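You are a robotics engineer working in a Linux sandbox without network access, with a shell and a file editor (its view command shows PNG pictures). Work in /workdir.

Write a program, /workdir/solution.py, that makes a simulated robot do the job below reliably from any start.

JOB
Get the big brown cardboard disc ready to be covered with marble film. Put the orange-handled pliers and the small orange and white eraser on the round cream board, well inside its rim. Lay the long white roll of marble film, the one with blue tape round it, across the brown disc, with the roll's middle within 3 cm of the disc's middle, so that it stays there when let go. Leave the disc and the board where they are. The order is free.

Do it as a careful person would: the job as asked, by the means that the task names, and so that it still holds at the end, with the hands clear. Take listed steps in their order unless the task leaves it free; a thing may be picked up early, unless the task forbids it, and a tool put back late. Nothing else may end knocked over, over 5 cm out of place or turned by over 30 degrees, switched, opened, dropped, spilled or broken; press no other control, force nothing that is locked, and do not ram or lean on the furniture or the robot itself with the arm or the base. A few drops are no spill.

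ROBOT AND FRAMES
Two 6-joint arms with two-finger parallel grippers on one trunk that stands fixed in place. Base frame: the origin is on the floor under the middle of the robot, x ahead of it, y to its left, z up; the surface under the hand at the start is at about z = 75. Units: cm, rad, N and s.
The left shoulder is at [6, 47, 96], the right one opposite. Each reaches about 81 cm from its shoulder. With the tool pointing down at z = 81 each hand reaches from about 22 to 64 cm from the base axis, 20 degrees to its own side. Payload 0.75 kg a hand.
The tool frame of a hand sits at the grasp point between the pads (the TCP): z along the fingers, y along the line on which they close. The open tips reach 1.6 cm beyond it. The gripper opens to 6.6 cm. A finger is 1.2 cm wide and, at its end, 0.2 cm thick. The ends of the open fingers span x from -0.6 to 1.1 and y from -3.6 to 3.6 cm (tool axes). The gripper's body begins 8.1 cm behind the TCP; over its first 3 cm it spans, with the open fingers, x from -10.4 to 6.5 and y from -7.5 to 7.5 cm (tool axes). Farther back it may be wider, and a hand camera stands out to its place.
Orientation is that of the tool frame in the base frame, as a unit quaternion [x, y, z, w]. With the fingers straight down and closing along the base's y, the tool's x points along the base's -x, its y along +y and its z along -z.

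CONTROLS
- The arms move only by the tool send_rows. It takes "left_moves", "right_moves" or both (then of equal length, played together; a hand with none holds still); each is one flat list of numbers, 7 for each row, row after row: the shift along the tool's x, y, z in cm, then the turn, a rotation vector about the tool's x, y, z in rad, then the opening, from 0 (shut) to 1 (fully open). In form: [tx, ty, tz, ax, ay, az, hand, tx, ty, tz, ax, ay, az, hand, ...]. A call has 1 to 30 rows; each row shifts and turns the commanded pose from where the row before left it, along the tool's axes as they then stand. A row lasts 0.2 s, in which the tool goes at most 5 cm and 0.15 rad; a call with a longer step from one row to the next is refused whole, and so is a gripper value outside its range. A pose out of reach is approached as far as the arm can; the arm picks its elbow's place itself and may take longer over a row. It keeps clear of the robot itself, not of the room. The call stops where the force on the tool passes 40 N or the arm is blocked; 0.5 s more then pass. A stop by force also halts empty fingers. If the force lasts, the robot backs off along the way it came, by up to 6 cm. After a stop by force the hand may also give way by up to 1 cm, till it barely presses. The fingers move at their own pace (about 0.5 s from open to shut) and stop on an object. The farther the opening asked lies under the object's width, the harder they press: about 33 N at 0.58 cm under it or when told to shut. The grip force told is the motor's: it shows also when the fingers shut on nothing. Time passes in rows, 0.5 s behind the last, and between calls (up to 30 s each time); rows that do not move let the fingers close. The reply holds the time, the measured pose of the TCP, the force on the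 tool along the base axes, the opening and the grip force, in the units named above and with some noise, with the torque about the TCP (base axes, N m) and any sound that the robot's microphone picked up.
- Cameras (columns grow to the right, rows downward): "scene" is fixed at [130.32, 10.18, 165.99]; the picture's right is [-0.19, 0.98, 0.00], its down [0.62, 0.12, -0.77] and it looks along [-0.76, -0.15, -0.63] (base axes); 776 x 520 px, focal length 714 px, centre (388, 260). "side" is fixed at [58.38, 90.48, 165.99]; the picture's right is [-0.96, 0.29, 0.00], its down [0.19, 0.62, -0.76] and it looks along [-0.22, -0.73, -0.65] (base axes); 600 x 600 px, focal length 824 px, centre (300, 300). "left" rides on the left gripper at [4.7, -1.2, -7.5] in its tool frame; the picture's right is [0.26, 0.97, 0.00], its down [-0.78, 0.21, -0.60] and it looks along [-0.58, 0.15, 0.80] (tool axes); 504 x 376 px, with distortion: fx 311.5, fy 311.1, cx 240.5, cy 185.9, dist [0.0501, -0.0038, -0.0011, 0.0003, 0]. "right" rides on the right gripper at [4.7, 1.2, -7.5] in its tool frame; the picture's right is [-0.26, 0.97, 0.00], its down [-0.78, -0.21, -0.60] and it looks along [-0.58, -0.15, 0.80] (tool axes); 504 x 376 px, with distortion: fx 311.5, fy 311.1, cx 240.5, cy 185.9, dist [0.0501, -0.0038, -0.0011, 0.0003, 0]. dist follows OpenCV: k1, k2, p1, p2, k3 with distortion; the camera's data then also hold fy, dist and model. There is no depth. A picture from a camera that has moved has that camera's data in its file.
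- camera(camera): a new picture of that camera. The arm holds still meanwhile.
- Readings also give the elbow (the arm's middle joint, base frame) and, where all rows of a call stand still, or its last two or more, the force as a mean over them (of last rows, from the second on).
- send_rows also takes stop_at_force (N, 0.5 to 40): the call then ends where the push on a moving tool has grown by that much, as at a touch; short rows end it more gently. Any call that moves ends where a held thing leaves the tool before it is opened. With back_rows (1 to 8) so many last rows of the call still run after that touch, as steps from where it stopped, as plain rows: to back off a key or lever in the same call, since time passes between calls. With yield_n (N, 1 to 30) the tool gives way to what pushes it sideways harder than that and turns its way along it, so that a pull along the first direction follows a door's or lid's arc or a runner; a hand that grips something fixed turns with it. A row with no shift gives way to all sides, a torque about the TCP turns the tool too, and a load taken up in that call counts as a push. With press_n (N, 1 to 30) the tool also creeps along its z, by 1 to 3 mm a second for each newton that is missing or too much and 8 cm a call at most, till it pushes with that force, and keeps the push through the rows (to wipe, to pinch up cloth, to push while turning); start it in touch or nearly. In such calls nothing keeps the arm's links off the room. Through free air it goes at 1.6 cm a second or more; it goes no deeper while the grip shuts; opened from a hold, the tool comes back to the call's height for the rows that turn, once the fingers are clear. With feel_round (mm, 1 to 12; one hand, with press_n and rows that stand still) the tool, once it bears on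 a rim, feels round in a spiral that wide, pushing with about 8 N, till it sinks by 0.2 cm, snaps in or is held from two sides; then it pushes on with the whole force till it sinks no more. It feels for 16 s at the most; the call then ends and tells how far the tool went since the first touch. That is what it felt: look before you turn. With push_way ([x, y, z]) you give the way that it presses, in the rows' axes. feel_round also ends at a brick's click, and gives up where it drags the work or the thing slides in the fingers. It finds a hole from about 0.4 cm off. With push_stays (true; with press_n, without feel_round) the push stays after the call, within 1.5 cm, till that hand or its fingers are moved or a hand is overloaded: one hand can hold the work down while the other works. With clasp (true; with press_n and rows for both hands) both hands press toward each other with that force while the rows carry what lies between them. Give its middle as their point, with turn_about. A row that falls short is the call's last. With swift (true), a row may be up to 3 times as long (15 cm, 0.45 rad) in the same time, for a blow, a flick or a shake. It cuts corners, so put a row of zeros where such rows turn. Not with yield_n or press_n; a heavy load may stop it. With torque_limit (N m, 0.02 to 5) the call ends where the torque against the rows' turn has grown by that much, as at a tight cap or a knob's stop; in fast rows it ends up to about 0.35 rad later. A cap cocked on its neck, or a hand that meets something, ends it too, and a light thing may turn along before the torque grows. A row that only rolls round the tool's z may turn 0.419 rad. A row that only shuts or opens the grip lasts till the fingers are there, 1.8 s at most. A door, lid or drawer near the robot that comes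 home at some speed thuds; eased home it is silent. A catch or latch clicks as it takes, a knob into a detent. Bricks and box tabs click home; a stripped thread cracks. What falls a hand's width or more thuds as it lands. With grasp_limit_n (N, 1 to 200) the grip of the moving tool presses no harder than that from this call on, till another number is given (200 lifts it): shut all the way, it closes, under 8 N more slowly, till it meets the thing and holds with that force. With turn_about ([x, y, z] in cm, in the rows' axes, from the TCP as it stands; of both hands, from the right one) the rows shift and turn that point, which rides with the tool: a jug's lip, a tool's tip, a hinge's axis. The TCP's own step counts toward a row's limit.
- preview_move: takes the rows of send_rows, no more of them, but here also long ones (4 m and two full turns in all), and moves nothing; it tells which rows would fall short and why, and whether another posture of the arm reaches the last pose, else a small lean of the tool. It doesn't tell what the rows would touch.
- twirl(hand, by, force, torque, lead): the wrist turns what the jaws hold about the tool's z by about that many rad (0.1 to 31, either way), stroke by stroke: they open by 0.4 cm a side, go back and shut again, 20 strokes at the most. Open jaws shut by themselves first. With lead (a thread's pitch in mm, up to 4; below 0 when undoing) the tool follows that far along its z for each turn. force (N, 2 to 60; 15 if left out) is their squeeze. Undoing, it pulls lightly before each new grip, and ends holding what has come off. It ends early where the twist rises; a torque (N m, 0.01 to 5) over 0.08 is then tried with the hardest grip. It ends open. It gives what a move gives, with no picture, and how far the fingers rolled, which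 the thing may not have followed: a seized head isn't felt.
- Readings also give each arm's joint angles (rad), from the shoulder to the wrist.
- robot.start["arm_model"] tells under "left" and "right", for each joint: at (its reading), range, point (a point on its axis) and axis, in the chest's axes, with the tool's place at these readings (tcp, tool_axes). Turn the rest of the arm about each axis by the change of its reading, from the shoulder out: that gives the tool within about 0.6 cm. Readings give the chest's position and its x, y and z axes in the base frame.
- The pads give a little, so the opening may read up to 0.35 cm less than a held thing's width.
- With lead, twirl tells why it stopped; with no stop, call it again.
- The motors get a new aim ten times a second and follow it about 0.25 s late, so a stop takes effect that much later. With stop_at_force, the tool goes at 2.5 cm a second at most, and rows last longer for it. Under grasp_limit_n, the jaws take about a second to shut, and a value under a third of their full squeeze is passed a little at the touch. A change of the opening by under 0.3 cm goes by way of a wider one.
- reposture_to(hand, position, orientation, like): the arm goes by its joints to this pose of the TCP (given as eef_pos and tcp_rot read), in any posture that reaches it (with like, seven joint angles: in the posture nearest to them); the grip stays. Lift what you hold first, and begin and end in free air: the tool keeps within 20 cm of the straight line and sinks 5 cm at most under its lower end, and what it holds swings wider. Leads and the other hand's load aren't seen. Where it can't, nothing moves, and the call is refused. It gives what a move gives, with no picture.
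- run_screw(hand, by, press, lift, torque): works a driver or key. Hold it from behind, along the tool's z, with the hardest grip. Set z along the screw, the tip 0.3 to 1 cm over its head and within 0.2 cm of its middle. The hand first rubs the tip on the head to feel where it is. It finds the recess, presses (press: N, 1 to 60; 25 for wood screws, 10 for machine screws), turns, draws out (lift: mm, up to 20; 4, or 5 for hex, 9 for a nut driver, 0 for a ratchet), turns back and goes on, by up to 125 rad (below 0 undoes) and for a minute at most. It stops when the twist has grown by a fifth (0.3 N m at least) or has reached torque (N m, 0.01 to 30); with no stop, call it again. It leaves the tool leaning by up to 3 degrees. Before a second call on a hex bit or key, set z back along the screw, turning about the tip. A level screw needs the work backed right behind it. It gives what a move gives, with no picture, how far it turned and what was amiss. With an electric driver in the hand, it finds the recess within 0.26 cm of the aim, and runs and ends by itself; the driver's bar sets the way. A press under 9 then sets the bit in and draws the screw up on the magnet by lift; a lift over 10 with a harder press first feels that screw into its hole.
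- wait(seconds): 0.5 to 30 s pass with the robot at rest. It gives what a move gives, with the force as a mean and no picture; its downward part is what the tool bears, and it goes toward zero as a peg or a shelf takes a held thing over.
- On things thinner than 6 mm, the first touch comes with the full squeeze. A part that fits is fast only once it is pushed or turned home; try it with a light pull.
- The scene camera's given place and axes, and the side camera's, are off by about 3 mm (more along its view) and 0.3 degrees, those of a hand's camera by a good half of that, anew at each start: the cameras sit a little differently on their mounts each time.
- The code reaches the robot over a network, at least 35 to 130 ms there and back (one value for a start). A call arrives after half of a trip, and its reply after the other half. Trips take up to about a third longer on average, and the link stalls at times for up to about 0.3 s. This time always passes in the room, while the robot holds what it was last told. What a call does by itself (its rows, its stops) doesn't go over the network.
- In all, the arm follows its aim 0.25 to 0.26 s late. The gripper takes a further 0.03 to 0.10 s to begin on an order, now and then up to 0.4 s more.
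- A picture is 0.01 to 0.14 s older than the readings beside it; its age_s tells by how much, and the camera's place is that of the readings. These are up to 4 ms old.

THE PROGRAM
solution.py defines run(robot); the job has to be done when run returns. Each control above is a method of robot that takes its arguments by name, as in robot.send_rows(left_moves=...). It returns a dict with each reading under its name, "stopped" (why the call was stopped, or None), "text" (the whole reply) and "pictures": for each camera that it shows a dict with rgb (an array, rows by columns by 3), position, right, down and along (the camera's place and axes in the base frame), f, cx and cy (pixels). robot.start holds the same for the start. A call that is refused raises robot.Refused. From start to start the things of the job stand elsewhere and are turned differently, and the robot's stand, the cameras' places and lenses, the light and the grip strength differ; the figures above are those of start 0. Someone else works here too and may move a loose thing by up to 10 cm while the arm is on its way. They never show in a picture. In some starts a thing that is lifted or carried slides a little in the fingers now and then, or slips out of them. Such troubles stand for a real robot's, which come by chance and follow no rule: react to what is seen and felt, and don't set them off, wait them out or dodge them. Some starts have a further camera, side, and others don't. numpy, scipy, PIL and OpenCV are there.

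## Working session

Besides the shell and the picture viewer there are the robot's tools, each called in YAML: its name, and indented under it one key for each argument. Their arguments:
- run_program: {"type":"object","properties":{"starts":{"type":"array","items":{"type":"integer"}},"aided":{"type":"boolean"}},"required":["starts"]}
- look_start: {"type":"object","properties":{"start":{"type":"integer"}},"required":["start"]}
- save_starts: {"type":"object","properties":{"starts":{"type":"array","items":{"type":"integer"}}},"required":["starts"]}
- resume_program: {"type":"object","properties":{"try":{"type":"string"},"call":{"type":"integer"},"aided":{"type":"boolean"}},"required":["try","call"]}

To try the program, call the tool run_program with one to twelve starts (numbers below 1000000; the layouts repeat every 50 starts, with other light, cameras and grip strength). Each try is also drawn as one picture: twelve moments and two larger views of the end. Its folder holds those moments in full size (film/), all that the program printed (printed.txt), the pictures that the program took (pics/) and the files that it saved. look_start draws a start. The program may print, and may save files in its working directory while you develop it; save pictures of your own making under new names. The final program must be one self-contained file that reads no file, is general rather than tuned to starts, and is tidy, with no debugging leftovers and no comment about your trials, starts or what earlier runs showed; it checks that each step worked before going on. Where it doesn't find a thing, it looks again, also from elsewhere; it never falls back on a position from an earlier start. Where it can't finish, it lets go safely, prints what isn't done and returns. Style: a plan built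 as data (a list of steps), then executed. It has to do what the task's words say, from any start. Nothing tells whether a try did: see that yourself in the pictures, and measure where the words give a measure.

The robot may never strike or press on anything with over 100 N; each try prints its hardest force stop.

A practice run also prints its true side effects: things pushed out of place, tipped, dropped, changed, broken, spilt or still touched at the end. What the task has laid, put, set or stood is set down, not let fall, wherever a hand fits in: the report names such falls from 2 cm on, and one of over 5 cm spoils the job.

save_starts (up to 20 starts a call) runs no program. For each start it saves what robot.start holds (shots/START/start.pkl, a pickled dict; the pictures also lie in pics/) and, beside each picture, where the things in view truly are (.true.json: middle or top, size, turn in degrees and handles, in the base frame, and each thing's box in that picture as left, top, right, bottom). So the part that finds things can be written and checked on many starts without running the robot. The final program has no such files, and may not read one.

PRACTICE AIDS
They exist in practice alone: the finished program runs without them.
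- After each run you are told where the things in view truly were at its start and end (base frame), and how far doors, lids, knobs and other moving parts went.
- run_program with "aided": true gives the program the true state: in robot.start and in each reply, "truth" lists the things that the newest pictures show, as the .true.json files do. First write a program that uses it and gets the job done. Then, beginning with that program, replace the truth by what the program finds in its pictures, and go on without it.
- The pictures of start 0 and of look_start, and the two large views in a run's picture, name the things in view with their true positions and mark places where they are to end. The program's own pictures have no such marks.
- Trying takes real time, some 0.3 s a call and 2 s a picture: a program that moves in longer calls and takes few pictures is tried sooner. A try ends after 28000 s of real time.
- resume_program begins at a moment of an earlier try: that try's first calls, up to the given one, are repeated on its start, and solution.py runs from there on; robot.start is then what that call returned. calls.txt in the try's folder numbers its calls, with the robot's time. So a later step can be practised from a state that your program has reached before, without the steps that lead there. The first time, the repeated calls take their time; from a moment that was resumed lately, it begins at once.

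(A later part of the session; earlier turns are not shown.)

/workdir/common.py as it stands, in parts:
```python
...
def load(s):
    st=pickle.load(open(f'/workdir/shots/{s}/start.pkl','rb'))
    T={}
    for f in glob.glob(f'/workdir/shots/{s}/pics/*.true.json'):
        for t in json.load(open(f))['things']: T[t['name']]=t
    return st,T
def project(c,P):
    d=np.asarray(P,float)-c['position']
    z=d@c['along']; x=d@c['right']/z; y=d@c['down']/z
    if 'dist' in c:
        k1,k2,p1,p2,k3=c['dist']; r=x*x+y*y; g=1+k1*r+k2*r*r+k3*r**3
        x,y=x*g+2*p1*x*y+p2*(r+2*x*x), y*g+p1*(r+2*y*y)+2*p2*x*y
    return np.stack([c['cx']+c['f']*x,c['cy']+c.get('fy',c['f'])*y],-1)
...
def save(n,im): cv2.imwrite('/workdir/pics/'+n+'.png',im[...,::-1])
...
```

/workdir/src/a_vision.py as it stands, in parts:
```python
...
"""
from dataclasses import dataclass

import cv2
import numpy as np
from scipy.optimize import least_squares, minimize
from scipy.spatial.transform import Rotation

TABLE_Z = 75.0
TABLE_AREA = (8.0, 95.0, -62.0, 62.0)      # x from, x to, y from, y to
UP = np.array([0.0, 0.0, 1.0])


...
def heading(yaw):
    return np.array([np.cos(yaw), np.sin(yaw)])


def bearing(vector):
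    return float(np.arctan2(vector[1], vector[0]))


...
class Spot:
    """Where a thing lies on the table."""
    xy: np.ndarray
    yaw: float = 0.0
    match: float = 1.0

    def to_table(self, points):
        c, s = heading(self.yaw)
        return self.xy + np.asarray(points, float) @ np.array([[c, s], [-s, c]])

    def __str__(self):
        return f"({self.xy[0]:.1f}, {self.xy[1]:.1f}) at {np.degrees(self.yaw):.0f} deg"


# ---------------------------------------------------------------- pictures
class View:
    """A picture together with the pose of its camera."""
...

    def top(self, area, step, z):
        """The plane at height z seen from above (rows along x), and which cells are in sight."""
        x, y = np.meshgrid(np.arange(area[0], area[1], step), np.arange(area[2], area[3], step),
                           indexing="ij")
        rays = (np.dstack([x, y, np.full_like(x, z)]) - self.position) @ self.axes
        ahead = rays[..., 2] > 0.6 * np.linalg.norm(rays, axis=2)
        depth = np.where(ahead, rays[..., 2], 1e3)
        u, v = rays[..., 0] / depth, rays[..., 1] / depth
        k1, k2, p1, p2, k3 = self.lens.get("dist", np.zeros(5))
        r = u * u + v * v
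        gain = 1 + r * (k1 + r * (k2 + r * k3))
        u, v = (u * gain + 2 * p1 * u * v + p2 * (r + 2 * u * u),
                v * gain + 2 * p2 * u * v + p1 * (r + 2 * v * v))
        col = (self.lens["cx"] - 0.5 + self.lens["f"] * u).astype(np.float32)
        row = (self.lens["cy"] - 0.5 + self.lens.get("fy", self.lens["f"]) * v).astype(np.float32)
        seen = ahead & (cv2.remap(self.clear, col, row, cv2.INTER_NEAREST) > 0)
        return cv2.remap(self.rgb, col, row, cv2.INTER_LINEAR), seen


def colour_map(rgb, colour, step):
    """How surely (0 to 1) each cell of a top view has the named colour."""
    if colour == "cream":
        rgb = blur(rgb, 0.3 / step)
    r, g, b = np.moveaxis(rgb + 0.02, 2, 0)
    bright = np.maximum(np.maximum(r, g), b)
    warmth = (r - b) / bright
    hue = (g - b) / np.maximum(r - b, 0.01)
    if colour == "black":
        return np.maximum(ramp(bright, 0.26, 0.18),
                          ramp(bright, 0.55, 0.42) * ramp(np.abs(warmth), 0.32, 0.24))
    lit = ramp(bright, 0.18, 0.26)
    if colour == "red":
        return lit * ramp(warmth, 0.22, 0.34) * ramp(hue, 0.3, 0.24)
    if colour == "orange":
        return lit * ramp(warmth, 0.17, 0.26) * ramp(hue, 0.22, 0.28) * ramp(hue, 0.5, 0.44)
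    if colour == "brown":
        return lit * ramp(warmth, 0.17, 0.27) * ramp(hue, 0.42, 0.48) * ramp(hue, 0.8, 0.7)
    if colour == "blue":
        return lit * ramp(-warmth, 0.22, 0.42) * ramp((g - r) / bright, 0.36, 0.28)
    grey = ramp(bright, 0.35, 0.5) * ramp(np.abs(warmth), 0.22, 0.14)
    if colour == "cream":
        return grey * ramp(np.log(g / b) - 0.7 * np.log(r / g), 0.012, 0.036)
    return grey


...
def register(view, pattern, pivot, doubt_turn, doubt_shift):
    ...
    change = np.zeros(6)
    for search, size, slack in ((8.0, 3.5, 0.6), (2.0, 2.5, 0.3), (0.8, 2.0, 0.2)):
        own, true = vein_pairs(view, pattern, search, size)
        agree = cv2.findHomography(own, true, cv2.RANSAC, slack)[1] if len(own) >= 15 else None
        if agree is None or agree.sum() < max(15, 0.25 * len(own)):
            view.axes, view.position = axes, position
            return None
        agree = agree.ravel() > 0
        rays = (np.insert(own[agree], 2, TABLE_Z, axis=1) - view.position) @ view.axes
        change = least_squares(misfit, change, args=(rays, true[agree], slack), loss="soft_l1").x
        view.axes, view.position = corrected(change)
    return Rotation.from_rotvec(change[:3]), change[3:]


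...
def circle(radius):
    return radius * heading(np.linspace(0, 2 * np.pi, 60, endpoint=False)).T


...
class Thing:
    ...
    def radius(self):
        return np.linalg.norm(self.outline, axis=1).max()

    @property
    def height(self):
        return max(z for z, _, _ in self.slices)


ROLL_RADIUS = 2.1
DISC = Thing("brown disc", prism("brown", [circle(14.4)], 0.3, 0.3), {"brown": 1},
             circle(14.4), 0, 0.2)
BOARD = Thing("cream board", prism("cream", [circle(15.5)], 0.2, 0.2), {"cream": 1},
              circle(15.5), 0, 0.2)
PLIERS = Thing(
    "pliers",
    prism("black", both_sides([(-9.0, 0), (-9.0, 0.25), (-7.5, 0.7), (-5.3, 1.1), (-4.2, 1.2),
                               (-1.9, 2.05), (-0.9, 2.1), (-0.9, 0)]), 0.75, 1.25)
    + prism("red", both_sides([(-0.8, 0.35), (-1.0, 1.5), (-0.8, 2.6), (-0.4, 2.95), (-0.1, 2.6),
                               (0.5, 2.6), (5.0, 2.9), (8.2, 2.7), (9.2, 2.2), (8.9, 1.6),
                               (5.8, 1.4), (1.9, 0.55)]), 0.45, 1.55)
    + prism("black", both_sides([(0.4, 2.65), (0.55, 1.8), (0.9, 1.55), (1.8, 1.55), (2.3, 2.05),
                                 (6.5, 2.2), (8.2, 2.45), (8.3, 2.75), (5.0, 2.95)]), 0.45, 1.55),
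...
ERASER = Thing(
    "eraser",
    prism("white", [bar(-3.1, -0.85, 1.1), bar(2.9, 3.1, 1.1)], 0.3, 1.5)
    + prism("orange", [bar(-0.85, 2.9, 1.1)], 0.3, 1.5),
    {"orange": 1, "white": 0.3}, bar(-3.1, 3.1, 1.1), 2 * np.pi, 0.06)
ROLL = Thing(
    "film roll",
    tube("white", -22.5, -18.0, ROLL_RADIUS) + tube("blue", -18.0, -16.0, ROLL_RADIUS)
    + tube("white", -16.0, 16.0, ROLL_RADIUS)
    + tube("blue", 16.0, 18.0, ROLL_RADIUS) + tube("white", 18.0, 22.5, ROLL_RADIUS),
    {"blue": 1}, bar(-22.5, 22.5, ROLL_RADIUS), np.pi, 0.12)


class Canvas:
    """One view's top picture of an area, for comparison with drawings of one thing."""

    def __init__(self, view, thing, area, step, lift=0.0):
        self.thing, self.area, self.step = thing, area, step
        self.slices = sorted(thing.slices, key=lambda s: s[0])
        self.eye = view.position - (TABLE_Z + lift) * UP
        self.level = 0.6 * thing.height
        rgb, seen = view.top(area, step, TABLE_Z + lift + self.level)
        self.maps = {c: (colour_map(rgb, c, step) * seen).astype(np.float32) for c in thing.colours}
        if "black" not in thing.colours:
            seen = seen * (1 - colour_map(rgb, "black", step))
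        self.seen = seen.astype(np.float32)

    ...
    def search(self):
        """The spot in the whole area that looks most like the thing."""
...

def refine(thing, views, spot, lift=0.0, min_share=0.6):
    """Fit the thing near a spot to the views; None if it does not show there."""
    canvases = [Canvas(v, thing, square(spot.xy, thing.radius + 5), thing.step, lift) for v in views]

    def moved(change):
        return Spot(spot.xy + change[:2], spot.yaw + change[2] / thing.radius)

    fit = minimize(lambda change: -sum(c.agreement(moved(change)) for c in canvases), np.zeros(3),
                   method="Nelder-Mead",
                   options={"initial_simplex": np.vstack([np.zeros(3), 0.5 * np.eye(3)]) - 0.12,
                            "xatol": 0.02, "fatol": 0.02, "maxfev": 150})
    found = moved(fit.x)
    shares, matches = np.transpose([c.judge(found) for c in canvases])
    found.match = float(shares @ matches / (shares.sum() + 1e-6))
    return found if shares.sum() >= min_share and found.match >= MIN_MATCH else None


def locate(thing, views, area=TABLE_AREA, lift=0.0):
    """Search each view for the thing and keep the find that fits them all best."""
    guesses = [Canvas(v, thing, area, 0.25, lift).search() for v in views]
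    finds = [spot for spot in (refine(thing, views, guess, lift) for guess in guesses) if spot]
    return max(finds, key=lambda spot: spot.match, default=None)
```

```bash
cd /workdir && cat common.py t_vis.py tab.py && python3 tab.py
```

```text
import pickle, json, glob, numpy as np, os, cv2
def load(s):
    st=pickle.load(open(f'/workdir/shots/{s}/start.pkl','rb'))
    T={}
    for f in glob.glob(f'/workdir/shots/{s}/pics/*.true.json'):
        for t in json.load(open(f))['things']: T[t['name']]=t
    return st,T
def project(c,P):
    d=np.asarray(P,float)-c['position']
    z=d@c['along']; x=d@c['right']/z; y=d@c['down']/z
    if 'dist' in c:
        k1,k2,p1,p2,k3=c['dist']; r=x*x+y*y; g=1+k1*r+k2*r*r+k3*r**3
        x,y=x*g+2*p1*x*y+p2*(r+2*x*x), y*g+p1*(r+2*y*y)+2*p2*x*y
    return np.stack([c['cx']+c['f']*x,c['cy']+c.get('fy',c['f'])*y],-1)
def top(c,x0,x1,y0,y1,z,res):
    X,Y=np.meshgrid(np.arange(x0,x1,res),np.arange(y0,y1,res),indexing='ij')
    uv=project(c,np.stack([X,Y,X*0+z],-1)).astype(np.float32)
    return cv2.remap(c['rgb'],uv[...,0]-.5,uv[...,1]-.5,cv2.INTER_CUBIC)
def save(n,im): cv2.imwrite('/workdir/pics/'+n+'.png',im[...,::-1])
def loadpic(path):
    c=json.load(open(path.replace('.png','.json')))
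    for k in ('position','right','down','along','dist'):
        if k in c: c[k]=np.array(c[k],float)
    c['rgb']=cv2.imread(path)[...,::-1].copy()
    return c
import sys,time; sys.path.insert(0,'src')
from a_vision import *
import a_vision as V
from common import load
np.set_printoptions(suppress=True,linewidth=200,precision=2)
V.MIN_MATCH=0
names={DISC:'cardboard disc',BOARD:'cream board disc',PLIERS:'pliers',ERASER:'eraser',ROLL:'taped marble film roll'}
for s in range(int(sys.argv[1]),int(sys.argv[2])):
    st,T=load(s); v=View(st['pictures'][sys.argv[3]]); out=''; t0=time.time(); off=None
    for th,n in names.items():
        f=locate(th,[v])
        if f is None: out+='| %s NONE '%th.name[:3]; continue
        e=f.xy-T[n]['centre'][:2]
        if th is PLIERS: e=f.to_table([-4,0])-T['pliers handle']['pivot'][:2]
        if off is None: off=e.copy()
        else: e=e-off
        out+='| %s %5.2f %5.2f %4.1f m%.2f '%(th.name[0],*e,np.degrees(wrap(f.yaw-np.radians(T[n]['yaw']+180),th.period)) if th.period else 0,f.match)
    print('%2d'%s,out,'%.1fs'%(time.time()-t0))
import pickle, json, glob, numpy as np, os
for s in sorted(int(d) for d in os.listdir('shots')):
    st=pickle.load(open(f'shots/{s}/start.pkl','rb'))
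    T={}
    for f in glob.glob(f'shots/{s}/pics/*.true.json'):
        for t in json.load(open(f))['things']: T[t['name']]=t
    def f(n):
        t=T.get(n)
        if not t: return 'none'
        return '%5.1f %5.1f %4.1f %4.0f'%(*t['centre'],t.get('yaw',0))
    sc=st['pictures']['scene']
    print(s,'side' in st['pictures'],'| D',f('cardboard disc'),'| B',f('cream board disc'),'| P',f('pliers'),'| E',f('eraser'),'| R',f('taped marble film roll'),'| cam',sc['position'].round(0),sc['f'],sc['rgb'].shape[:2], st['chest position'])
0 True | D  36.0 -15.0 75.2  -90 | B  31.4  19.3 75.1   89 | P  35.1 -15.0 76.0  -90 | E  40.3 -10.5 75.9  -90 | R  60.0 -10.9 77.1  -90 | cam [130.  10. 166.] 714.3 (520, 776) [0.01, -0.0, 95.99]
1 True | D  31.0 -20.0 75.2  -90 | B  26.1  13.6 75.1 -168 | P  30.1 -20.0 76.0  -90 | E  35.3 -15.5 75.9  -90 | R  61.9  -3.4 77.1  -90 | cam [ 63.  64. 136.] 655.3 (520, 776) [0.0, 0.01, 96.0]
2 True | D  31.0 -20.0 75.2  -90 | B  27.1  13.4 75.1  -88 | P  30.1 -20.0 76.0  -90 | E  35.3 -15.5 75.9  -90 | R  58.0  -4.5 77.1  -90 | cam [ 70.  33. 157.] 572.2 (520, 776) [0.01, 0.02, 96.0]
3 True | D  31.0 -15.0 75.2  -90 | B  24.8  19.9 75.1   93 | P  30.1 -15.0 76.0  -90 | E  35.3 -10.5 75.9  -90 | R  54.8  -8.2 77.1  -90 | cam [ 79.  31. 154.] 649.4 (520, 776) [-0.01, -0.01, 96.0]
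4 True | D  31.0 -20.0 75.2  -90 | B  32.9  11.3 75.1   88 | P  30.1 -20.0 76.0  -90 | E  35.3 -15.5 75.9  -90 | R  62.8 -10.5 77.1  -90 | cam [ 95.  18. 148.] 605.1 (520, 776) [0.01, -0.0, 96.0]
5 True | D  36.0 -20.0 75.2  -90 | B  33.9  13.9 75.1  -90 | P  35.1 -20.0 76.0  -90 | E  40.3 -15.5 75.9  -90 | R  57.1 -11.4 77.1  -90 | cam [ 83.  23. 156.] 660.4 (520, 776) [-0.0, 0.0, 95.99]
6 True | D  31.0 -15.0 75.2  -90 | B  28.1  17.5 75.1   88 | P  30.1 -15.0 76.0  -90 | E  35.3 -10.5 75.9  -90 | R  57.3   1.8 77.1  -90 | cam [ 75.  42. 145.] 546.0 (520, 776) [-0.0, 0.0, 95.98]
7 True | D  31.0 -15.0 75.2  -90 | B  30.8  18.8 75.2 -179 | P  30.1 -15.0 76.0  -90 | E  35.3 -10.5 75.9  -90 | R  57.8   3.6 77.1  -90 | cam [ 85.  27. 148.] 549.3 (520, 776) [-0.0, 0.01, 95.98]
8 True | D  31.0 -10.0 75.2  -90 | B  27.4  24.2 75.1   94 | P  30.1 -10.0 76.0  -90 | E  35.3  -5.5 75.9  -90 | R  61.9   9.3 77.1  -90 | cam [ 86.  69. 176.] 714.3 (520, 776) [0.01, -0.0, 95.99]
9 True | D  31.0 -15.0 75.2  -90 | B  26.9  18.2 75.1  -95 | P  30.1 -15.0 76.0  -90 | E  35.3 -10.5 75.9  -90 | R  53.6  -9.1 77.1  -90 | cam [ 93.  35. 139.] 714.3 (520, 776) [0.01, 0.02, 96.0]
10 True | D  31.0 -20.0 75.2  -90 | B  25.2  11.7 75.1  -83 | P  30.1 -20.0 76.0  -90 | E  35.3 -15.5 75.9  -90 | R  62.3  -7.9 77.1  -90 | cam [ 97. -15. 150.] 577.9 (520, 776) [0.0, -0.0, 96.02]
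11 True | D  36.0 -10.0 75.2  -90 | B  28.5  23.2 75.1 -180 | P  35.1 -10.0 76.0  -90 | E  40.3  -5.5 75.9  -90 | R  59.5   4.8 77.1  -90 | cam [ 75. -37. 149.] 525.3 (520, 776) [-0.02, 0.0, 95.99]
12 True | D  31.0 -15.0 75.2  -90 | B  24.2  15.2 75.1   91 | P  30.1 -15.0 76.0  -90 | E  35.3 -10.5 75.9  -90 | R  51.0 -10.3 77.1  -90 | cam [ 74.  45. 140.] 714.3 (520, 776) [0.0, -0.01, 95.98]
13 True | D  31.0 -20.0 75.2  -90 | B  34.9  12.3 75.2    1 | P  30.1 -20.0 76.0  -90 | E  35.3 -15.5 75.9  -90 | R  59.4 -15.4 77.1  -90 | cam [ 86.  87. 149.] 714.3 (520, 776) [-0.0, 0.01, 95.99]
14 True | D  36.0 -15.0 75.2  -90 | B  33.2  17.9 75.1   91 | P  35.1 -15.0 76.0  -90 | E  40.3 -10.5 75.9  -90 | R  53.6   4.0 77.1  -90 | cam [ 94.  21. 137.] 650.3 (520, 776) [0.01, -0.01, 96.01]
15 True | D  31.0 -10.0 75.2  -90 | B  27.5  22.2 75.1   88 | P  30.1 -10.0 76.0  -90 | E  35.3  -5.5 75.9  -90 | R  53.6  -4.9 77.1  -90 | cam [ 80.  44. 144.] 681.4 (520, 776) [0.0, -0.0, 96.0]
16 True | D  36.0 -20.0 75.2  -90 | B  33.9  13.9 75.1  -90 | P  35.1 -20.0 76.0  -90 | E  40.3 -15.5 75.9  -90 | R  61.1  -4.1 77.1  -90 | cam [105.  -0. 137.] 714.3 (520, 776) [0.0, -0.0, 95.98]
17 True | D  31.0 -20.0 75.2  -90 | B  28.9  10.8 75.1  180 | P  30.1 -20.0 76.0  -90 | E  35.3 -15.5 75.9  -90 | R  59.1  -8.0 77.1  -90 | cam [ 86.  21. 152.] 601.5 (520, 776) [0.02, -0.01, 96.0]
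18 True | D  36.0 -15.0 75.2  -90 | B  38.1  17.3 75.2  -89 | P  35.1 -15.0 76.0  -90 | E  40.3 -10.5 75.9  -90 | R  61.6   4.4 77.1  -90 | cam [ 75.  30. 156.] 517.7 (520, 776) [0.01, 0.0, 95.99]
19 True | D  41.0 -15.0 75.2  -90 | B  36.5  17.7 75.1  -10 | P  40.1 -15.0 76.0  -90 | E  45.3 -10.5 75.9  -90 | R  60.2  -9.9 77.1  -90 | cam [ 64.  58. 149.] 714.3 (520, 776) [0.02, -0.01, 95.99]
20 True | D  36.0 -15.0 75.2  -90 | B  30.9  17.7 75.1  -80 | P  35.1 -15.0 76.0  -90 | E  40.3 -10.5 75.9  -90 | R  60.0  -9.3 77.1  -90 | cam [ 79.  45. 152.] 697.6 (520, 776) [-0.0, 0.01, 96.01]
21 True | D  36.0 -15.0 75.2  -90 | B  33.9  18.9 75.1  -90 | P  35.1 -15.0 76.0  -90 | E  40.3 -10.5 75.9  -90 | R  59.8  -5.0 77.1  -90 | cam [109.  37. 179.] 714.3 (520, 776) [0.0, 0.0, 96.0]
22 True | D  29.0 -14.8 75.2 -135 | B  49.2  13.4 75.1  138 | P  28.4 -14.2 76.0 -135 | E  35.2 -14.7 75.9 -135 | R  61.7 -26.0 77.1 -135 | cam [139. -10. 163.] 714.3 (520, 776) [0.01, -0.01, 95.99]
23 True | D  36.0 -15.0 75.2  -90 | B  34.2  15.3 75.1  -89 | P  35.1 -15.0 76.0  -90 | E  40.3 -10.5 75.9  -90 | R  62.4   5.4 77.1  -90 | cam [104.  10. 137.] 679.7 (520, 776) [-0.0, 0.0, 96.01]
24 True | D  31.0 -20.0 75.2  -90 | B  32.6  11.7 75.1  176 | P  30.1 -20.0 76.0  -90 | E  35.3 -15.5 75.9  -90 | R  51.4 -15.1 77.1  -90 | cam [ 85.  14. 152.] 705.3 (520, 776) [-0.01, 0.01, 95.99]
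25 True | D  36.0 -20.0 75.2  -90 | B  33.9  13.9 75.1  -90 | P  35.1 -20.0 76.0  -90 | E  40.3 -15.5 75.9  -90 | R  58.0  -7.0 77.1  -90 | cam [ 85.  18. 153.] 615.1 (520, 776) [0.01, 0.01, 96.0]
26 True | D  36.0 -20.0 75.2  -90 | B  28.4  12.7 75.1    0 | P  35.1 -20.0 76.0  -90 | E  40.3 -15.5 75.9  -90 | R  59.5  -3.0 77.1  -90 | cam [ 93.  -0. 148.] 659.3 (520, 776) [0.0, -0.0, 96.0]
27 True | D  36.0 -15.0 75.2  -90 | B  32.3  17.3 75.1 -100 | P  35.1 -15.0 76.0  -90 | E  40.3 -10.5 75.9  -90 | R  60.4   4.6 77.1  -90 | cam [ 25. -66. 133.] 684.5 (520, 776) [0.0, 0.01, 96.0]
28 True | D  31.0 -20.0 75.2  -90 | B  26.2  12.3 75.1  -85 | P  30.1 -20.0 76.0  -90 | E  35.3 -15.5 75.9  -90 | R  55.8  -0.7 77.1  -90 | cam [ 51.  62. 137.] 599.0 (520, 776) [-0.01, 0.01, 95.99]
29 True | D  31.0 -15.0 75.2  -90 | B  26.0  16.9 75.1  176 | P  30.1 -15.0 76.0  -90 | E  35.3 -10.5 75.9  -90 | R  50.5   0.0 77.1  -90 | cam [ 37. -68. 131.] 650.0 (520, 776) [0.01, -0.0, 96.01]
30 True | D  41.0 -20.0 75.2  -90 | B  37.3  11.1 75.1  -89 | P  40.1 -20.0 76.0  -90 | E  45.3 -15.5 75.9  -90 | R  58.5  -9.6 77.1  -90 | cam [ 88.  20. 151.] 666.1 (520, 776) [0.01, -0.02, 95.99]
31 True | D  36.0 -10.0 75.2  -90 | B  33.5  25.7 75.2  179 | P  35.1 -10.0 76.0  -90 | E  40.3  -5.5 75.9  -90 | R  53.9  -3.0 77.1  -90 | cam [ 84. -46. 136.] 582.3 (520, 776) [-0.02, 0.01, 95.98]
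32 True | D  31.0 -10.0 75.2  -90 | B  27.3  20.8 75.1    1 | P  30.1 -10.0 76.0  -90 | E  35.3  -5.5 75.9  -90 | R  51.2   7.3 77.1  -90 | cam [ 95.  10. 134.] 714.3 (520, 776) [0.01, 0.01, 96.01]
33 True | D  31.0 -20.0 75.2  -90 | B  27.0  13.5 75.1    5 | P  30.1 -20.0 76.0  -90 | E  35.3 -15.5 75.9  -90 | R  48.2  -8.3 77.1  -90 | cam [ 95.   5. 137.] 714.3 (520, 776) [-0.0, 0.0, 96.0]
34 True | D  31.0 -10.0 75.2  -90 | B  31.0  21.7 75.1    8 | P  30.1 -10.0 76.0  -90 | E  35.3  -5.5 75.9  -90 | R  57.0   6.9 77.1  -90 | cam [ 91.  60. 177.] 714.3 (520, 776) [-0.01, 0.0, 96.01]
35 True | D  31.0 -10.0 75.2  -90 | B  33.0  20.8 75.1   -3 | P  30.1 -10.0 76.0  -90 | E  35.3  -5.5 75.9  -90 | R  51.4   3.2 77.1  -90 | cam [ 99.   5. 133.] 714.3 (520, 776) [0.01, 0.02, 95.99]
36 True | D  31.0 -20.0 75.2  -90 | B  32.4  11.4 75.1   91 | P  30.1 -20.0 76.0  -90 | E  35.3 -15.5 75.9  -90 | R  61.3 -10.5 77.1  -90 | cam [ 82.  21. 156.] 586.5 (520, 776) [-0.01, -0.0, 96.0]
37 True | D  31.0 -10.0 75.2  -90 | B  27.8  24.6 75.1  175 | P  30.1 -10.0 76.0  -90 | E  35.3  -5.5 75.9  -90 | R  59.9  10.2 77.1  -90 | cam [ 85. -39. 134.] 589.0 (520, 776) [-0.0, -0.01, 96.0]
38 True | D  31.0 -20.0 75.2  -90 | B  28.9  13.9 75.1  -90 | P  30.1 -20.0 76.0  -90 | E  35.3 -15.5 75.9  -90 | R  57.5  -9.4 77.1  -90 | cam [ 69.  44. 152.] 654.4 (520, 776) [-0.01, 0.01, 95.99]
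39 True | D  36.0 -20.0 75.2  -90 | B  30.9  12.0 75.1  -95 | P  35.1 -20.0 76.0  -90 | E  40.3 -15.5 75.9  -90 | R  54.9  -3.4 77.1  -90 | cam [ 65.  43. 149.] 595.4 (520, 776) [0.02, 0.01, 96.0]
```

View /workdir/start0/pics/000_scene.png

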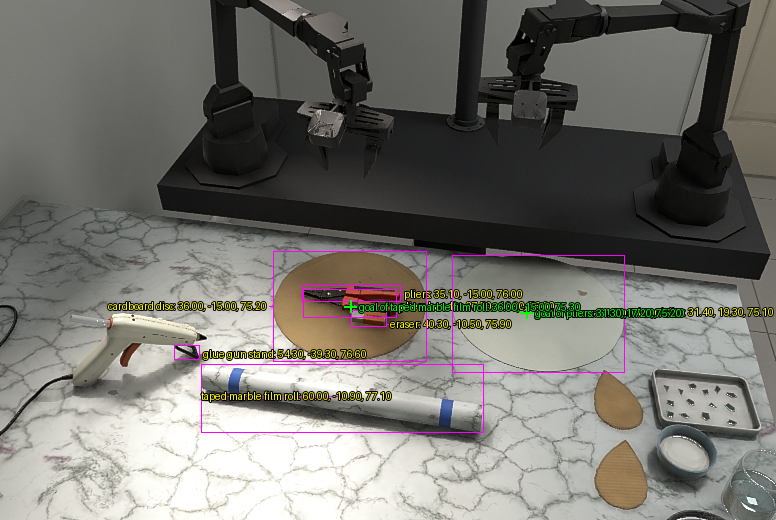

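```bash
cd /workdir && python3 t_vis.py 0 40 scene; cat shots/0/pics/*scene.true.json | python3 -c "
import json,sys
d=json.load(sys.stdin)
for k in d:
    if k!='things': print(k,d[k])
for t in d['things']: print(t)
"; python3 - <<'E'
import pickle
st=pickle.load(open('/workdir/shots/0/start.pkl','rb'))
import pprint
pprint.pprint(st['arm_model']['right'],width=200)
print([k for k in st])
E
```

```text
 0 | b -1.32 -0.42  0.0 m0.74 | c -0.01 -0.12  0.0 m0.89 | p  0.12 -0.24  1.2 m0.96 | e -0.06  0.00 -0.1 m0.90 | f  0.40  0.14  0.1 m0.85  1.9s
 1 | b -0.40  0.56  0.0 m0.76 | c  0.09 -0.03  0.0 m0.90 | p -0.29 -0.55 -0.2 m0.96 | e -0.11 -0.29  0.0 m0.80 | f  0.07 -0.24 -0.3 m0.86  1.9s
 2 | b  0.35  0.11  0.0 m0.82 | c -0.01 -0.14  0.0 m0.78 | p -0.08 -0.50 -0.1 m0.95 | e -0.06 -0.27 -1.2 m0.93 | f -0.11 -0.21  0.0 m0.86  2.0s
 3 | b  0.32  0.50  0.0 m0.81 | c -0.28 -0.30  0.0 m0.96 | p -0.20 -0.40  0.0 m0.95 | e -0.12 -0.18 -0.0 m0.91 | f -0.13 -0.15 -0.0 m0.88  2.0s
 4 | b -0.59  0.15  0.0 m0.80 | c -0.49 -0.31  0.0 m0.94 | p -0.27 -0.38  0.0 m0.96 | e -0.14 -0.14  0.2 m0.93 | f -0.14 -0.06 -0.0 m0.87  1.9s
 5 | b  0.52  0.24  0.0 m0.83 | c -0.01 -0.23  0.0 m0.95 | p -0.04 -0.44  0.4 m0.94 | e -0.07 -0.14 -1.7 m0.85 | f -0.08 -0.18 -0.2 m0.87  1.9s
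 6 | b  0.18  0.72  0.0 m0.81 | c -0.50 -0.52  0.0 m0.94 | p -0.03 -0.77  0.9 m0.95 | e -0.12 -0.32 -0.3 m0.90 | f -0.13 -0.30  0.1 m0.84  1.9s
 7 | b -0.20  0.89  0.0 m0.83 | c -0.28 -0.83  0.0 m0.69 | p -0.03 -0.52  0.8 m0.96 | e -0.26 -0.29 -0.4 m0.90 | f -0.02 -0.46 -0.4 m0.82  1.9s
 8 | b  0.10  0.10  0.0 m0.77 | c -0.32 -0.19  0.0 m0.89 | p -0.02 -0.59  1.4 m0.93 | e -0.19 -0.13  0.8 m0.90 | f  0.07 -0.16 -0.2 m0.83  2.0s
 9 | b  0.32  0.97  0.0 m0.80 | c -0.02 -0.19  0.0 m0.92 | p -0.14 -0.53 -0.0 m0.97 | e -0.08 -0.30  0.1 m0.95 | f -0.10 -0.48 -0.5 m0.87  2.0s
10 | b  0.43  0.13  0.0 m0.81 | c -0.20 -0.26  0.0 m0.92 | p  0.04 -0.42  1.0 m0.95 | e -0.25 -0.20 -2.7 m0.83 | f -0.12 -0.21  0.1 m0.85  2.0s
11 | b  0.00  0.05  0.0 m0.80 | c -0.04 -0.14  0.0 m0.93 | p -0.04 -0.16  0.8 m0.95 | e -0.14  0.16 -4.6 m0.89 | f  0.07  0.22  0.1 m0.85  2.0s
12 | b -0.27  0.66  0.0 m0.77 | c -0.42 -0.23  0.0 m0.96 | p -0.14 -0.42  0.1 m0.97 | e -0.12 -0.23 -0.2 m0.92 | f -0.02 -0.19 -0.1 m0.87  2.0s
13 | b  0.14  0.83  0.0 m0.79 | c -0.46 -0.40  0.0 m0.91 | p -0.25 -0.84  0.2 m0.94 | e -0.29 -0.48  1.7 m0.78 | f -0.15 -0.36  0.0 m0.73  2.0s
14 | b  0.27  1.00  0.0 m0.84 | c -0.26 -0.76  0.0 m0.93 | p  0.07 -0.46  0.9 m0.95 | e -0.18 -0.22 -1.7 m0.93 | f -0.08 -0.48 -0.5 m0.80  1.9s
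15 | b  0.45  0.23  0.0 m0.80 | c -0.29 -0.37  0.0 m0.93 | p -0.11 -0.55  0.0 m0.96 | e -0.13 -0.30 -0.0 m0.90 | f -0.02 -0.29 -0.1 m0.83  1.8s
16 | b  0.62  0.39  0.0 m0.84 | c -0.19 -0.36  0.0 m0.89 | p -0.08 -0.26  0.6 m0.96 | e -0.23 -0.11 -1.6 m0.94 | f -0.29 -0.19  0.0 m0.88  1.9s
17 | b  0.43  0.51  0.0 m0.83 | c -0.35 -0.46  0.0 m0.95 | p -0.11 -0.40  1.1 m0.93 | e -0.26 -0.13  0.8 m0.81 | f -0.38 -0.04  0.3 m0.80  1.8s
18 | b -0.91  0.31  0.0 m0.83 | c  0.15 -0.14  0.0 m0.92 | p -0.10 -0.43 -0.2 m0.94 | e -0.13 -0.08  0.3 m0.85 | f  0.15 -0.20 -0.3 m0.83  1.8s
19 | b  0.45  0.66  0.0 m0.82 | c -0.20 -0.17  0.0 m0.91 | p -0.08 -0.48  0.1 m0.97 | e -0.01 -0.26  1.2 m0.92 | f -0.02 -0.30 -0.1 m0.86  1.8s
20 | b  0.38  0.52  0.0 m0.83 | c -0.22 -0.03  0.0 m0.92 | p  0.01 -0.38  0.4 m0.95 | e -0.05 -0.07 -0.7 m0.93 | f -0.09 -0.04 -0.1 m0.85  1.8s
21 | b  0.41  0.93  0.0 m0.81 | c -0.17 -0.08  0.0 m0.94 | p -0.05 -0.39  0.8 m0.92 | e -0.15 -0.17  0.4 m0.84 | f  0.02 -0.16  0.1 m0.83  1.8s
22 | b  0.76 -0.62  0.0 m0.82 | c -0.43  0.00  0.0 m0.89 | p -0.60 -0.23  0.8 m0.96 | e -0.34  0.07  2.2 m0.85 | f -0.31  0.13  0.2 m0.83  1.8s
23 | b -0.07 -0.60  0.0 m0.72 | c  0.11  0.22  0.0 m0.86 | p  0.08 -0.23  0.8 m0.96 | e  0.01  0.06  0.9 m0.93 | f  0.47  0.21 -0.3 m0.87  1.8s
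24 | b  0.09 -0.57  0.0 m0.74 | c -0.05 -0.06  0.0 m0.92 | p -0.09 -0.48  0.8 m0.93 | e -0.16 -0.13 -0.3 m0.81 | f  0.11 -0.04  0.2 m0.84  1.8s
25 | b -0.27  0.13  0.0 m0.81 | c  0.02 -0.12  0.0 m0.92 | p -0.11 -0.38  0.4 m0.92 | e -0.18 -0.15 -0.2 m0.77 | f  0.09 -0.13 -0.2 m0.85  1.8s
26 | b  0.14  0.15  0.0 m0.82 | c -0.28 -0.25  0.0 m0.93 | p  0.10 -0.31  0.7 m0.96 | e  0.02 -0.07 -1.0 m0.95 | f -0.02 -0.09  0.1 m0.88  1.8s
27 | b  0.27 -0.29  0.0 m0.86 | c -0.06 -0.40  0.0 m0.94 | p  0.02  0.05  0.2 m0.96 | e  0.07  0.09 -0.0 m0.90 | f -0.24  0.06 -0.4 m0.73  1.9s
28 | b -0.14 -0.55  0.0 m0.72 | c -0.02  0.53  0.0 m0.71 | p -0.26 -0.49  0.1 m0.96 | e -0.21 -0.14  1.6 m0.75 | f  0.08  0.23  0.1 m0.83  1.8s
29 | b  0.03  0.81  0.0 m0.69 | c  0.21  0.58  0.0 m0.83 | p -0.04  0.05  0.6 m0.95 | e -0.14  0.19 -3.5 m0.88 | f  0.10  0.61  0.1 m0.68  1.9s
30 | b -0.55 -0.62  0.0 m0.79 | c  0.20  0.12  0.0 m0.92 | p  0.13 -0.28  1.0 m0.92 | e  0.08 -0.05 -0.2 m0.76 | f  0.17  0.03 -0.2 m0.88  1.8s
31 | b -0.09 -0.08  0.0 m0.83 | c -0.07 -0.33  0.0 m0.89 | p  0.12 -0.08  1.1 m0.95 | e -0.08  0.13 -2.4 m0.92 | f -0.07  0.20  0.1 m0.85  1.9s
32 | b  1.22  0.63  0.0 m0.83 | c -0.60 -0.38  0.0 m0.93 | p -0.04 -0.39  1.1 m0.96 | e -0.28 -0.19  0.5 m0.93 | f -0.37 -0.32  0.0 m0.84  1.9s
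33 | b -0.78 -0.71  0.0 m0.74 | c  0.03  0.41  0.0 m0.92 | p  0.35 -0.20  1.0 m0.96 | e  0.29  0.09 -0.6 m0.94 | f  0.52  0.26  0.6 m0.87  1.9s
34 | b  0.20  1.67  0.0 m0.83 | c -0.15 -0.26  0.0 m0.91 | p -0.16 -0.46 -0.0 m0.95 | e -0.14 -0.22 -0.2 m0.92 | f -0.05 -0.49 -0.4 m0.83  1.9s
35 | b  0.69  0.12  0.0 m0.84 | c -1.06 -0.77  0.0 m0.90 | p  0.18 -0.54  1.1 m0.96 | e -0.13 -0.30 -1.0 m0.93 | f -0.34 -0.42  0.3 m0.76  1.9s
36 | b -0.10  0.17  0.0 m0.80 | c -0.34 -0.30  0.0 m0.93 | p -0.11 -0.44  0.8 m0.94 | e -0.12 -0.15 -0.0 m0.91 | f -0.07 -0.22 -0.1 m0.87  1.9s
37 | b -0.33 -0.36  0.0 m0.69 | c -0.48  0.16  0.0 m0.90 | p -0.37 -0.12  1.5 m0.95 | e -0.59  0.21 -3.8 m0.84 | f  0.07  0.43  0.1 m0.77  1.9s
38 | b  0.35  1.29  0.0 m0.83 | c -0.36 -0.40  0.0 m0.90 | p -0.10 -0.51  0.3 m0.95 | e -0.09 -0.21  0.2 m0.90 | f -0.16 -0.34  0.2 m0.80  1.9s
39 | b  0.47  0.84  0.0 m0.85 | c -0.09 -0.41  0.0 m0.84 | p  0.09 -0.56  0.9 m0.93 | e -0.15 -0.35  3.1 m0.85 | f -0.05 -0.40  0.2 m0.82  1.9s
time_s 0.0
{'name': 'eraser', 'centre': [40.3, -10.5, 75.9], 'size': [6.2, 2.2, 1.2], 'yaw': -90.0, 'tilt': 0, 'foot_top_z': [75.3, 76.5], 'box': [351, 310, 386, 326]}
{'name': 'cream board', 'top': [31.3, 17.2, 75.2], 'size': [18.0, 21.0], 'yaw': 89.0}
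{'name': 'pliers', 'centre': [35.1, -15.0, 76.0], 'size': [18.3, 4.2, 1.4], 'yaw': -90.0, 'tilt': 0, 'foot_top_z': [75.3, 76.7], 'box': [302, 285, 400, 301]}
{'name': 'taped marble film roll', 'centre': [60.0, -10.9, 77.1], 'size': [45.0, 4.2, 4.2], 'yaw': -90.0, 'tilt': 0, 'foot_top_z': [75.0, 79.2], 'box': [201, 364, 483, 432]}
{'name': 'brown cardboard disc', 'top': [36.0, -15.0, 75.3], 'size': [19.0, 19.0], 'yaw': -90.0}
{'name': 'pliers handle', 'centre': [37.5, -12.9, 76.0], 'moves': 'turns', 'axis': [0.0, 0.0, -1.0], 'pivot': [36.0, -19.0, 75.3], 'now': -0.0, 'shut_open': [0.0, 22.0], 'box': [303, 289, 396, 317]}
{'name': 'cardboard disc', 'centre': [36.0, -15.0, 75.2], 'size': [28.5, 29.1, 0.3], 'yaw': -90.0, 'tilt': 0, 'foot_top_z': [75.0, 75.3], 'box': [273, 251, 426, 361]}
{'name': 'cream board disc', 'centre': [31.4, 19.3, 75.1], 'size': [31.1, 30.9, 0.2], 'yaw': 89.0, 'tilt': 0, 'foot_top_z': [75.0, 75.2], 'box': [452, 255, 624, 372]}
{'name': 'glue gun stand', 'centre': [54.3, -39.3, 76.6], 'moves': 'turns', 'axis': [-0.83, -0.56, 0.0], 'pivot': [55.0, -40.8, 78.4], 'now': -0.0, 'shut_open': [0.0, 135.0], 'box': [174, 345, 199, 359]}
{'at': [0.88366, 0.1672, 0.0, 1.48074, -0.00052, 1.50412, 0.88191],
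 'axis': [[0.0, 0.0, 1.0], [-0.7731, 0.6343, 0.0], [0.0, 0.0, 0.0], [-0.7731, 0.6343, 0.0], [0.6325, 0.7708, -0.077], [-0.7731, 0.6343, -0.0006], [-0.0062, -0.0084, -0.9999]],
 'point': [[6.0, -47.0, -4.8], [6.0, -47.0, 0.0], [6.0, -47.0, 0.0], [12.89, -38.6, 28.59], [25.54, -23.19, 27.05], [31.86, -15.48, 26.28], [31.8, -15.57, 15.81]],
 'range': [[-3.05433, 3.05433], [-1.81514, 1.22173], [0.0, 0.0], [0.03491, 3.10669], [-3.05433, 3.05433], [-1.8326, 2.19911], [-3.05433, 3.05433]],
 'slides': [False, False, False, False, False, False, False],
 'tcp': [31.75, -15.65, 6.31],
 'tool_axes': [[-1.0, -0.0009, 0.0054], [-0.001, 1.0, -0.0084], [-0.0054, -0.0084, -1.0]]}
['stopped', 'text', 'time', 'left_eef_pos', 'left_tcp_rot', 'left_ft_force', 'left_ft_torque', 'left_finger_gap', 'left_grasp_force', 'left_joint angles', 'left_elbow', 'right_eef_pos', 'right_tcp_rot', 'right_ft_force', 'right_ft_torque', 'right_finger_gap', 'right_grasp_force', 'right_joint angles', 'right_elbow', 'chest position', 'chest axes', 'pictures', 'arm_model']
```

```bash
cd /workdir && cp -r src src_old && python3 - <<'E'
import re
p='src/a_vision.py'; s=open(p).read()
def rep(a,b):
    global s
    assert s.count(a)==1,(s.count(a),a)
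    s=s.replace(a,b)
rep('''from dataclasses import dataclass

import cv2''','''from collections import Counter
from dataclasses import dataclass
from itertools import product

import cv2''')
rep('''from scipy.spatial.transform''','''from scipy.spatial import cKDTree
from scipy.spatial.transform''')
rep('''    return np.array([np.cos(yaw), np.sin(yaw)])


def bearing(vector):
    return float(np.arctan2(vector[1], vector[0]))
''','''    return np.stack([np.cos(yaw), np.sin(yaw)], axis=-1)


def bearing(vector):
    return np.arctan2(vector[..., 1], vector[..., 0])


def length(vector):
    return np.linalg.norm(vector, axis=-1)


def at_height(xy, z):
    return np.insert(xy, 2, z, axis=-1)
''')
rep('''    """Where a thing lies on the table."""''','''    """Where a thing lies on the table; with arrays for xy and yaw, many such spots at once."""''')
rep('''    def to_table(self, points):
        c, s = heading(self.yaw)
        return self.xy + np.asarray(points, float) @ np.array([[c, s], [-s, c]])
''','''    def to_table(self, points):
        along, across = np.transpose(points)[..., None]
        ahead = heading(self.yaw)[..., None, :]
        return self.xy[..., None, :] + along * ahead + across * ahead[..., ::-1] * (-1, 1)

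    def __getitem__(self, index):
        return Spot(self.xy[index], self.yaw[index])
''')
a=s.index('    def top(self, area, step, z):'); b=s.index('def colour_map')
s=s[:a]+'''    def project(self, points):
        """Columns and rows of points, and which of them lie ahead of the camera."""
        rays = (points - self.position) @ self.axes
        ahead = rays[..., 2] > 0.6 * length(rays)
        depth = np.where(ahead, rays[..., 2], 1e3)
        u, v = rays[..., 0] / depth, rays[..., 1] / depth
        k1, k2, p1, p2, k3 = self.lens.get("dist", np.zeros(5))
        r = u * u + v * v
        gain = 1 + r * (k1 + r * (k2 + r * k3))
        u, v = (u * gain + 2 * p1 * u * v + p2 * (r + 2 * u * u),
                v * gain + 2 * p2 * u * v + p1 * (r + 2 * v * v))
        col = self.lens["cx"] - 0.5 + self.lens["f"] * u
        row = self.lens["cy"] - 0.5 + self.lens.get("fy", self.lens["f"]) * v
        return col.astype(np.float32), row.astype(np.float32), ahead

    def top(self, area, step, z):
        """The plane at height z seen from above (rows along x), and which cells are in sight."""
        x, y = np.meshgrid(np.arange(area[0], area[1], step), np.arange(area[2], area[3], step),
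                           indexing="ij")
        col, row, ahead = self.project(np.dstack([x, y, np.full_like(x, z)]))
        seen = ahead & (cv2.remap(self.clear, col, row, cv2.INTER_NEAREST) > 0)
        return cv2.remap(self.rgb, col, row, cv2.INTER_LINEAR), seen

    def leave_out(self, thing, spot):
        """From now on, ignore the part of the picture that a found thing takes up."""
        outline = spot.to_table(thing.outline + 0.5 * np.sign(thing.outline))
        col, row, ahead = self.project(np.vstack([at_height(outline, TABLE_Z + z)
                                                  for z in (0, thing.height)]))
        if ahead.all():
            cv2.fillConvexPoly(self.clear, cv2.convexHull(np.column_stack([col, row]).astype(np.int32)), 0)


'''+s[b:]
rep('''np.insert(own[agree], 2, TABLE_Z, axis=1)''','''at_height(own[agree], TABLE_Z)''')
rep('''endpoint=False)).T''','''endpoint=False))''')
rep('''        return np.linalg.norm(self.outline, axis=1).max()
''','''        return length(self.outline).max()
''')
rep('''        return max(z for z, _, _ in self.slices)

''','''        return max(z for z, _, _ in self.slices)

    @property
    def footprint(self):
        """Closely set points along the outline and the long axis."""
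        ends = zip(self.outline, np.roll(self.outline, -1, axis=0))
        edge = np.vstack([np.linspace(a, b, 1 + int(length(b - a) / 1.8), endpoint=False) for a, b in ends])
        return np.vstack([edge, edge[::4] * (1, 0)])

    def distance(self, spot, points):
        """How far points lie outside the thing's outline (inside: below zero)."""
        corners = spot.to_table(self.outline)
        outward = heading(bearing(np.roll(corners, -1, axis=0) - corners) - np.pi / 2)
        return np.max(points @ outward.T - np.sum(corners * outward, axis=1), axis=-1)

''')
rep('''np.pi, 0.12)

''','''np.pi, 0.12)
LOOSE, MATS = (PLIERS, ERASER, ROLL), (DISC, BOARD)

''')
rep('''thing, area, step, lift=0.0):''','''thing, area, step):''')
rep('''view.position - (TABLE_Z + lift) * UP''','''view.position - TABLE_Z * UP''')
rep('''TABLE_Z + lift + self.level''','''TABLE_Z + self.level''')
rep('''spot, lift=0.0, min_share=0.6):''','''spot, min_share):''')
rep('''thing.step, lift) for''','''thing.step) for''')
a=s.index('def locate(')
s=s[:a]+'''def locate(thing, view):
    """Search the whole table for the thing."""
    guess = Canvas(view, thing, TABLE_AREA, 0.25).search()
    return refine(thing, [view], guess, 0.35 if thing in MATS else 0.6)


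def find_clutter(view):
    """Points that dark or coloured things may take up, wherever they are up to 4 cm high."""
    step = 0.4
    rgb, seen = view.top(TABLE_AREA, step, TABLE_Z)
    bright = rgb.max(axis=2)
    odd = seen & ((bright < 0.25) | (rgb.min(axis=2) < 0.62 * bright))
    _, labels, stats, _ = cv2.connectedComponentsWithStats(odd.astype(np.uint8))
    points = np.argwhere(odd & (stats[labels, cv2.CC_STAT_AREA] >= 6)) * step + TABLE_AREA[::2]
    points = points[points[:, 0] > PLATE_FRONT + 4]
    return np.vstack([points + (view.position[:2] - points) * z / (view.position[2] - TABLE_Z)
                      for z in (0, 2, 4)])
'''
rep('''UP = np.array([0.0, 0.0, 1.0])
''','''PLATE_FRONT, PLATE_TOP = 18.3, 83.8        # the robot's base plate, which overhangs the table
UP = np.array([0.0, 0.0, 1.0])
''')
open(p,'w').write(s)
E
cat > t_clut.py <<'E'
import sys,time; sys.path.insert(0,'src')
from a_vision import *
from common import load,save
ims=[]
for s in map(int,sys.argv[1:]):
    st,T=load(s); v=View(st['pictures']['scene']); P={}
    for group in (LOOSE,MATS):
        for t in group: P[t]=locate(t,v)
        for t in group: v.leave_out(t,P[t])
    print(s,[round(P[t].match,2) for t in P])
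    c=find_clutter(v)
    rgb,seen=v.top(TABLE_AREA,0.25,75)
    im=np.clip(rgb*200,0,255).astype(np.uint8); im[~seen]//=2
    ij=((c-TABLE_AREA[::2])/0.25).astype(int); ij=ij[(ij[:,0]<im.shape[0])&(ij[:,1]<im.shape[1])&(ij>=0).all(1)]
    im[ij[:,0],ij[:,1]]=(255,0,255)
    cv2.putText(im,str(s),(5,20),0,0.7,(0,255,0),2)
    ims.append(im)
save('clut',np.vstack([np.hstack(ims[i:i+3]) for i in range(0,len(ims),3)]))
E
python3 t_clut.py 0 1 3 13 19 22 24 27 29
```

```text
0 [0.96, 0.9, 0.85, 0.86, 0.89]
1 [0.96, 0.8, 0.86, 0.87, 0.9]
3 [0.95, 0.91, 0.88, 0.92, 0.96]
13 [0.94, 0.78, 0.73, 0.92, 0.91]
19 [0.97, 0.92, 0.86, 0.92, 0.91]
22 [0.96, 0.85, 0.83, 0.95, 0.89]
24 [0.93, 0.81, 0.84, 0.86, 0.92]
27 [0.96, 0.9, 0.73, 0.95, 0.94]
29 [0.95, 0.88, 0.68, 0.8, 0.83]
```

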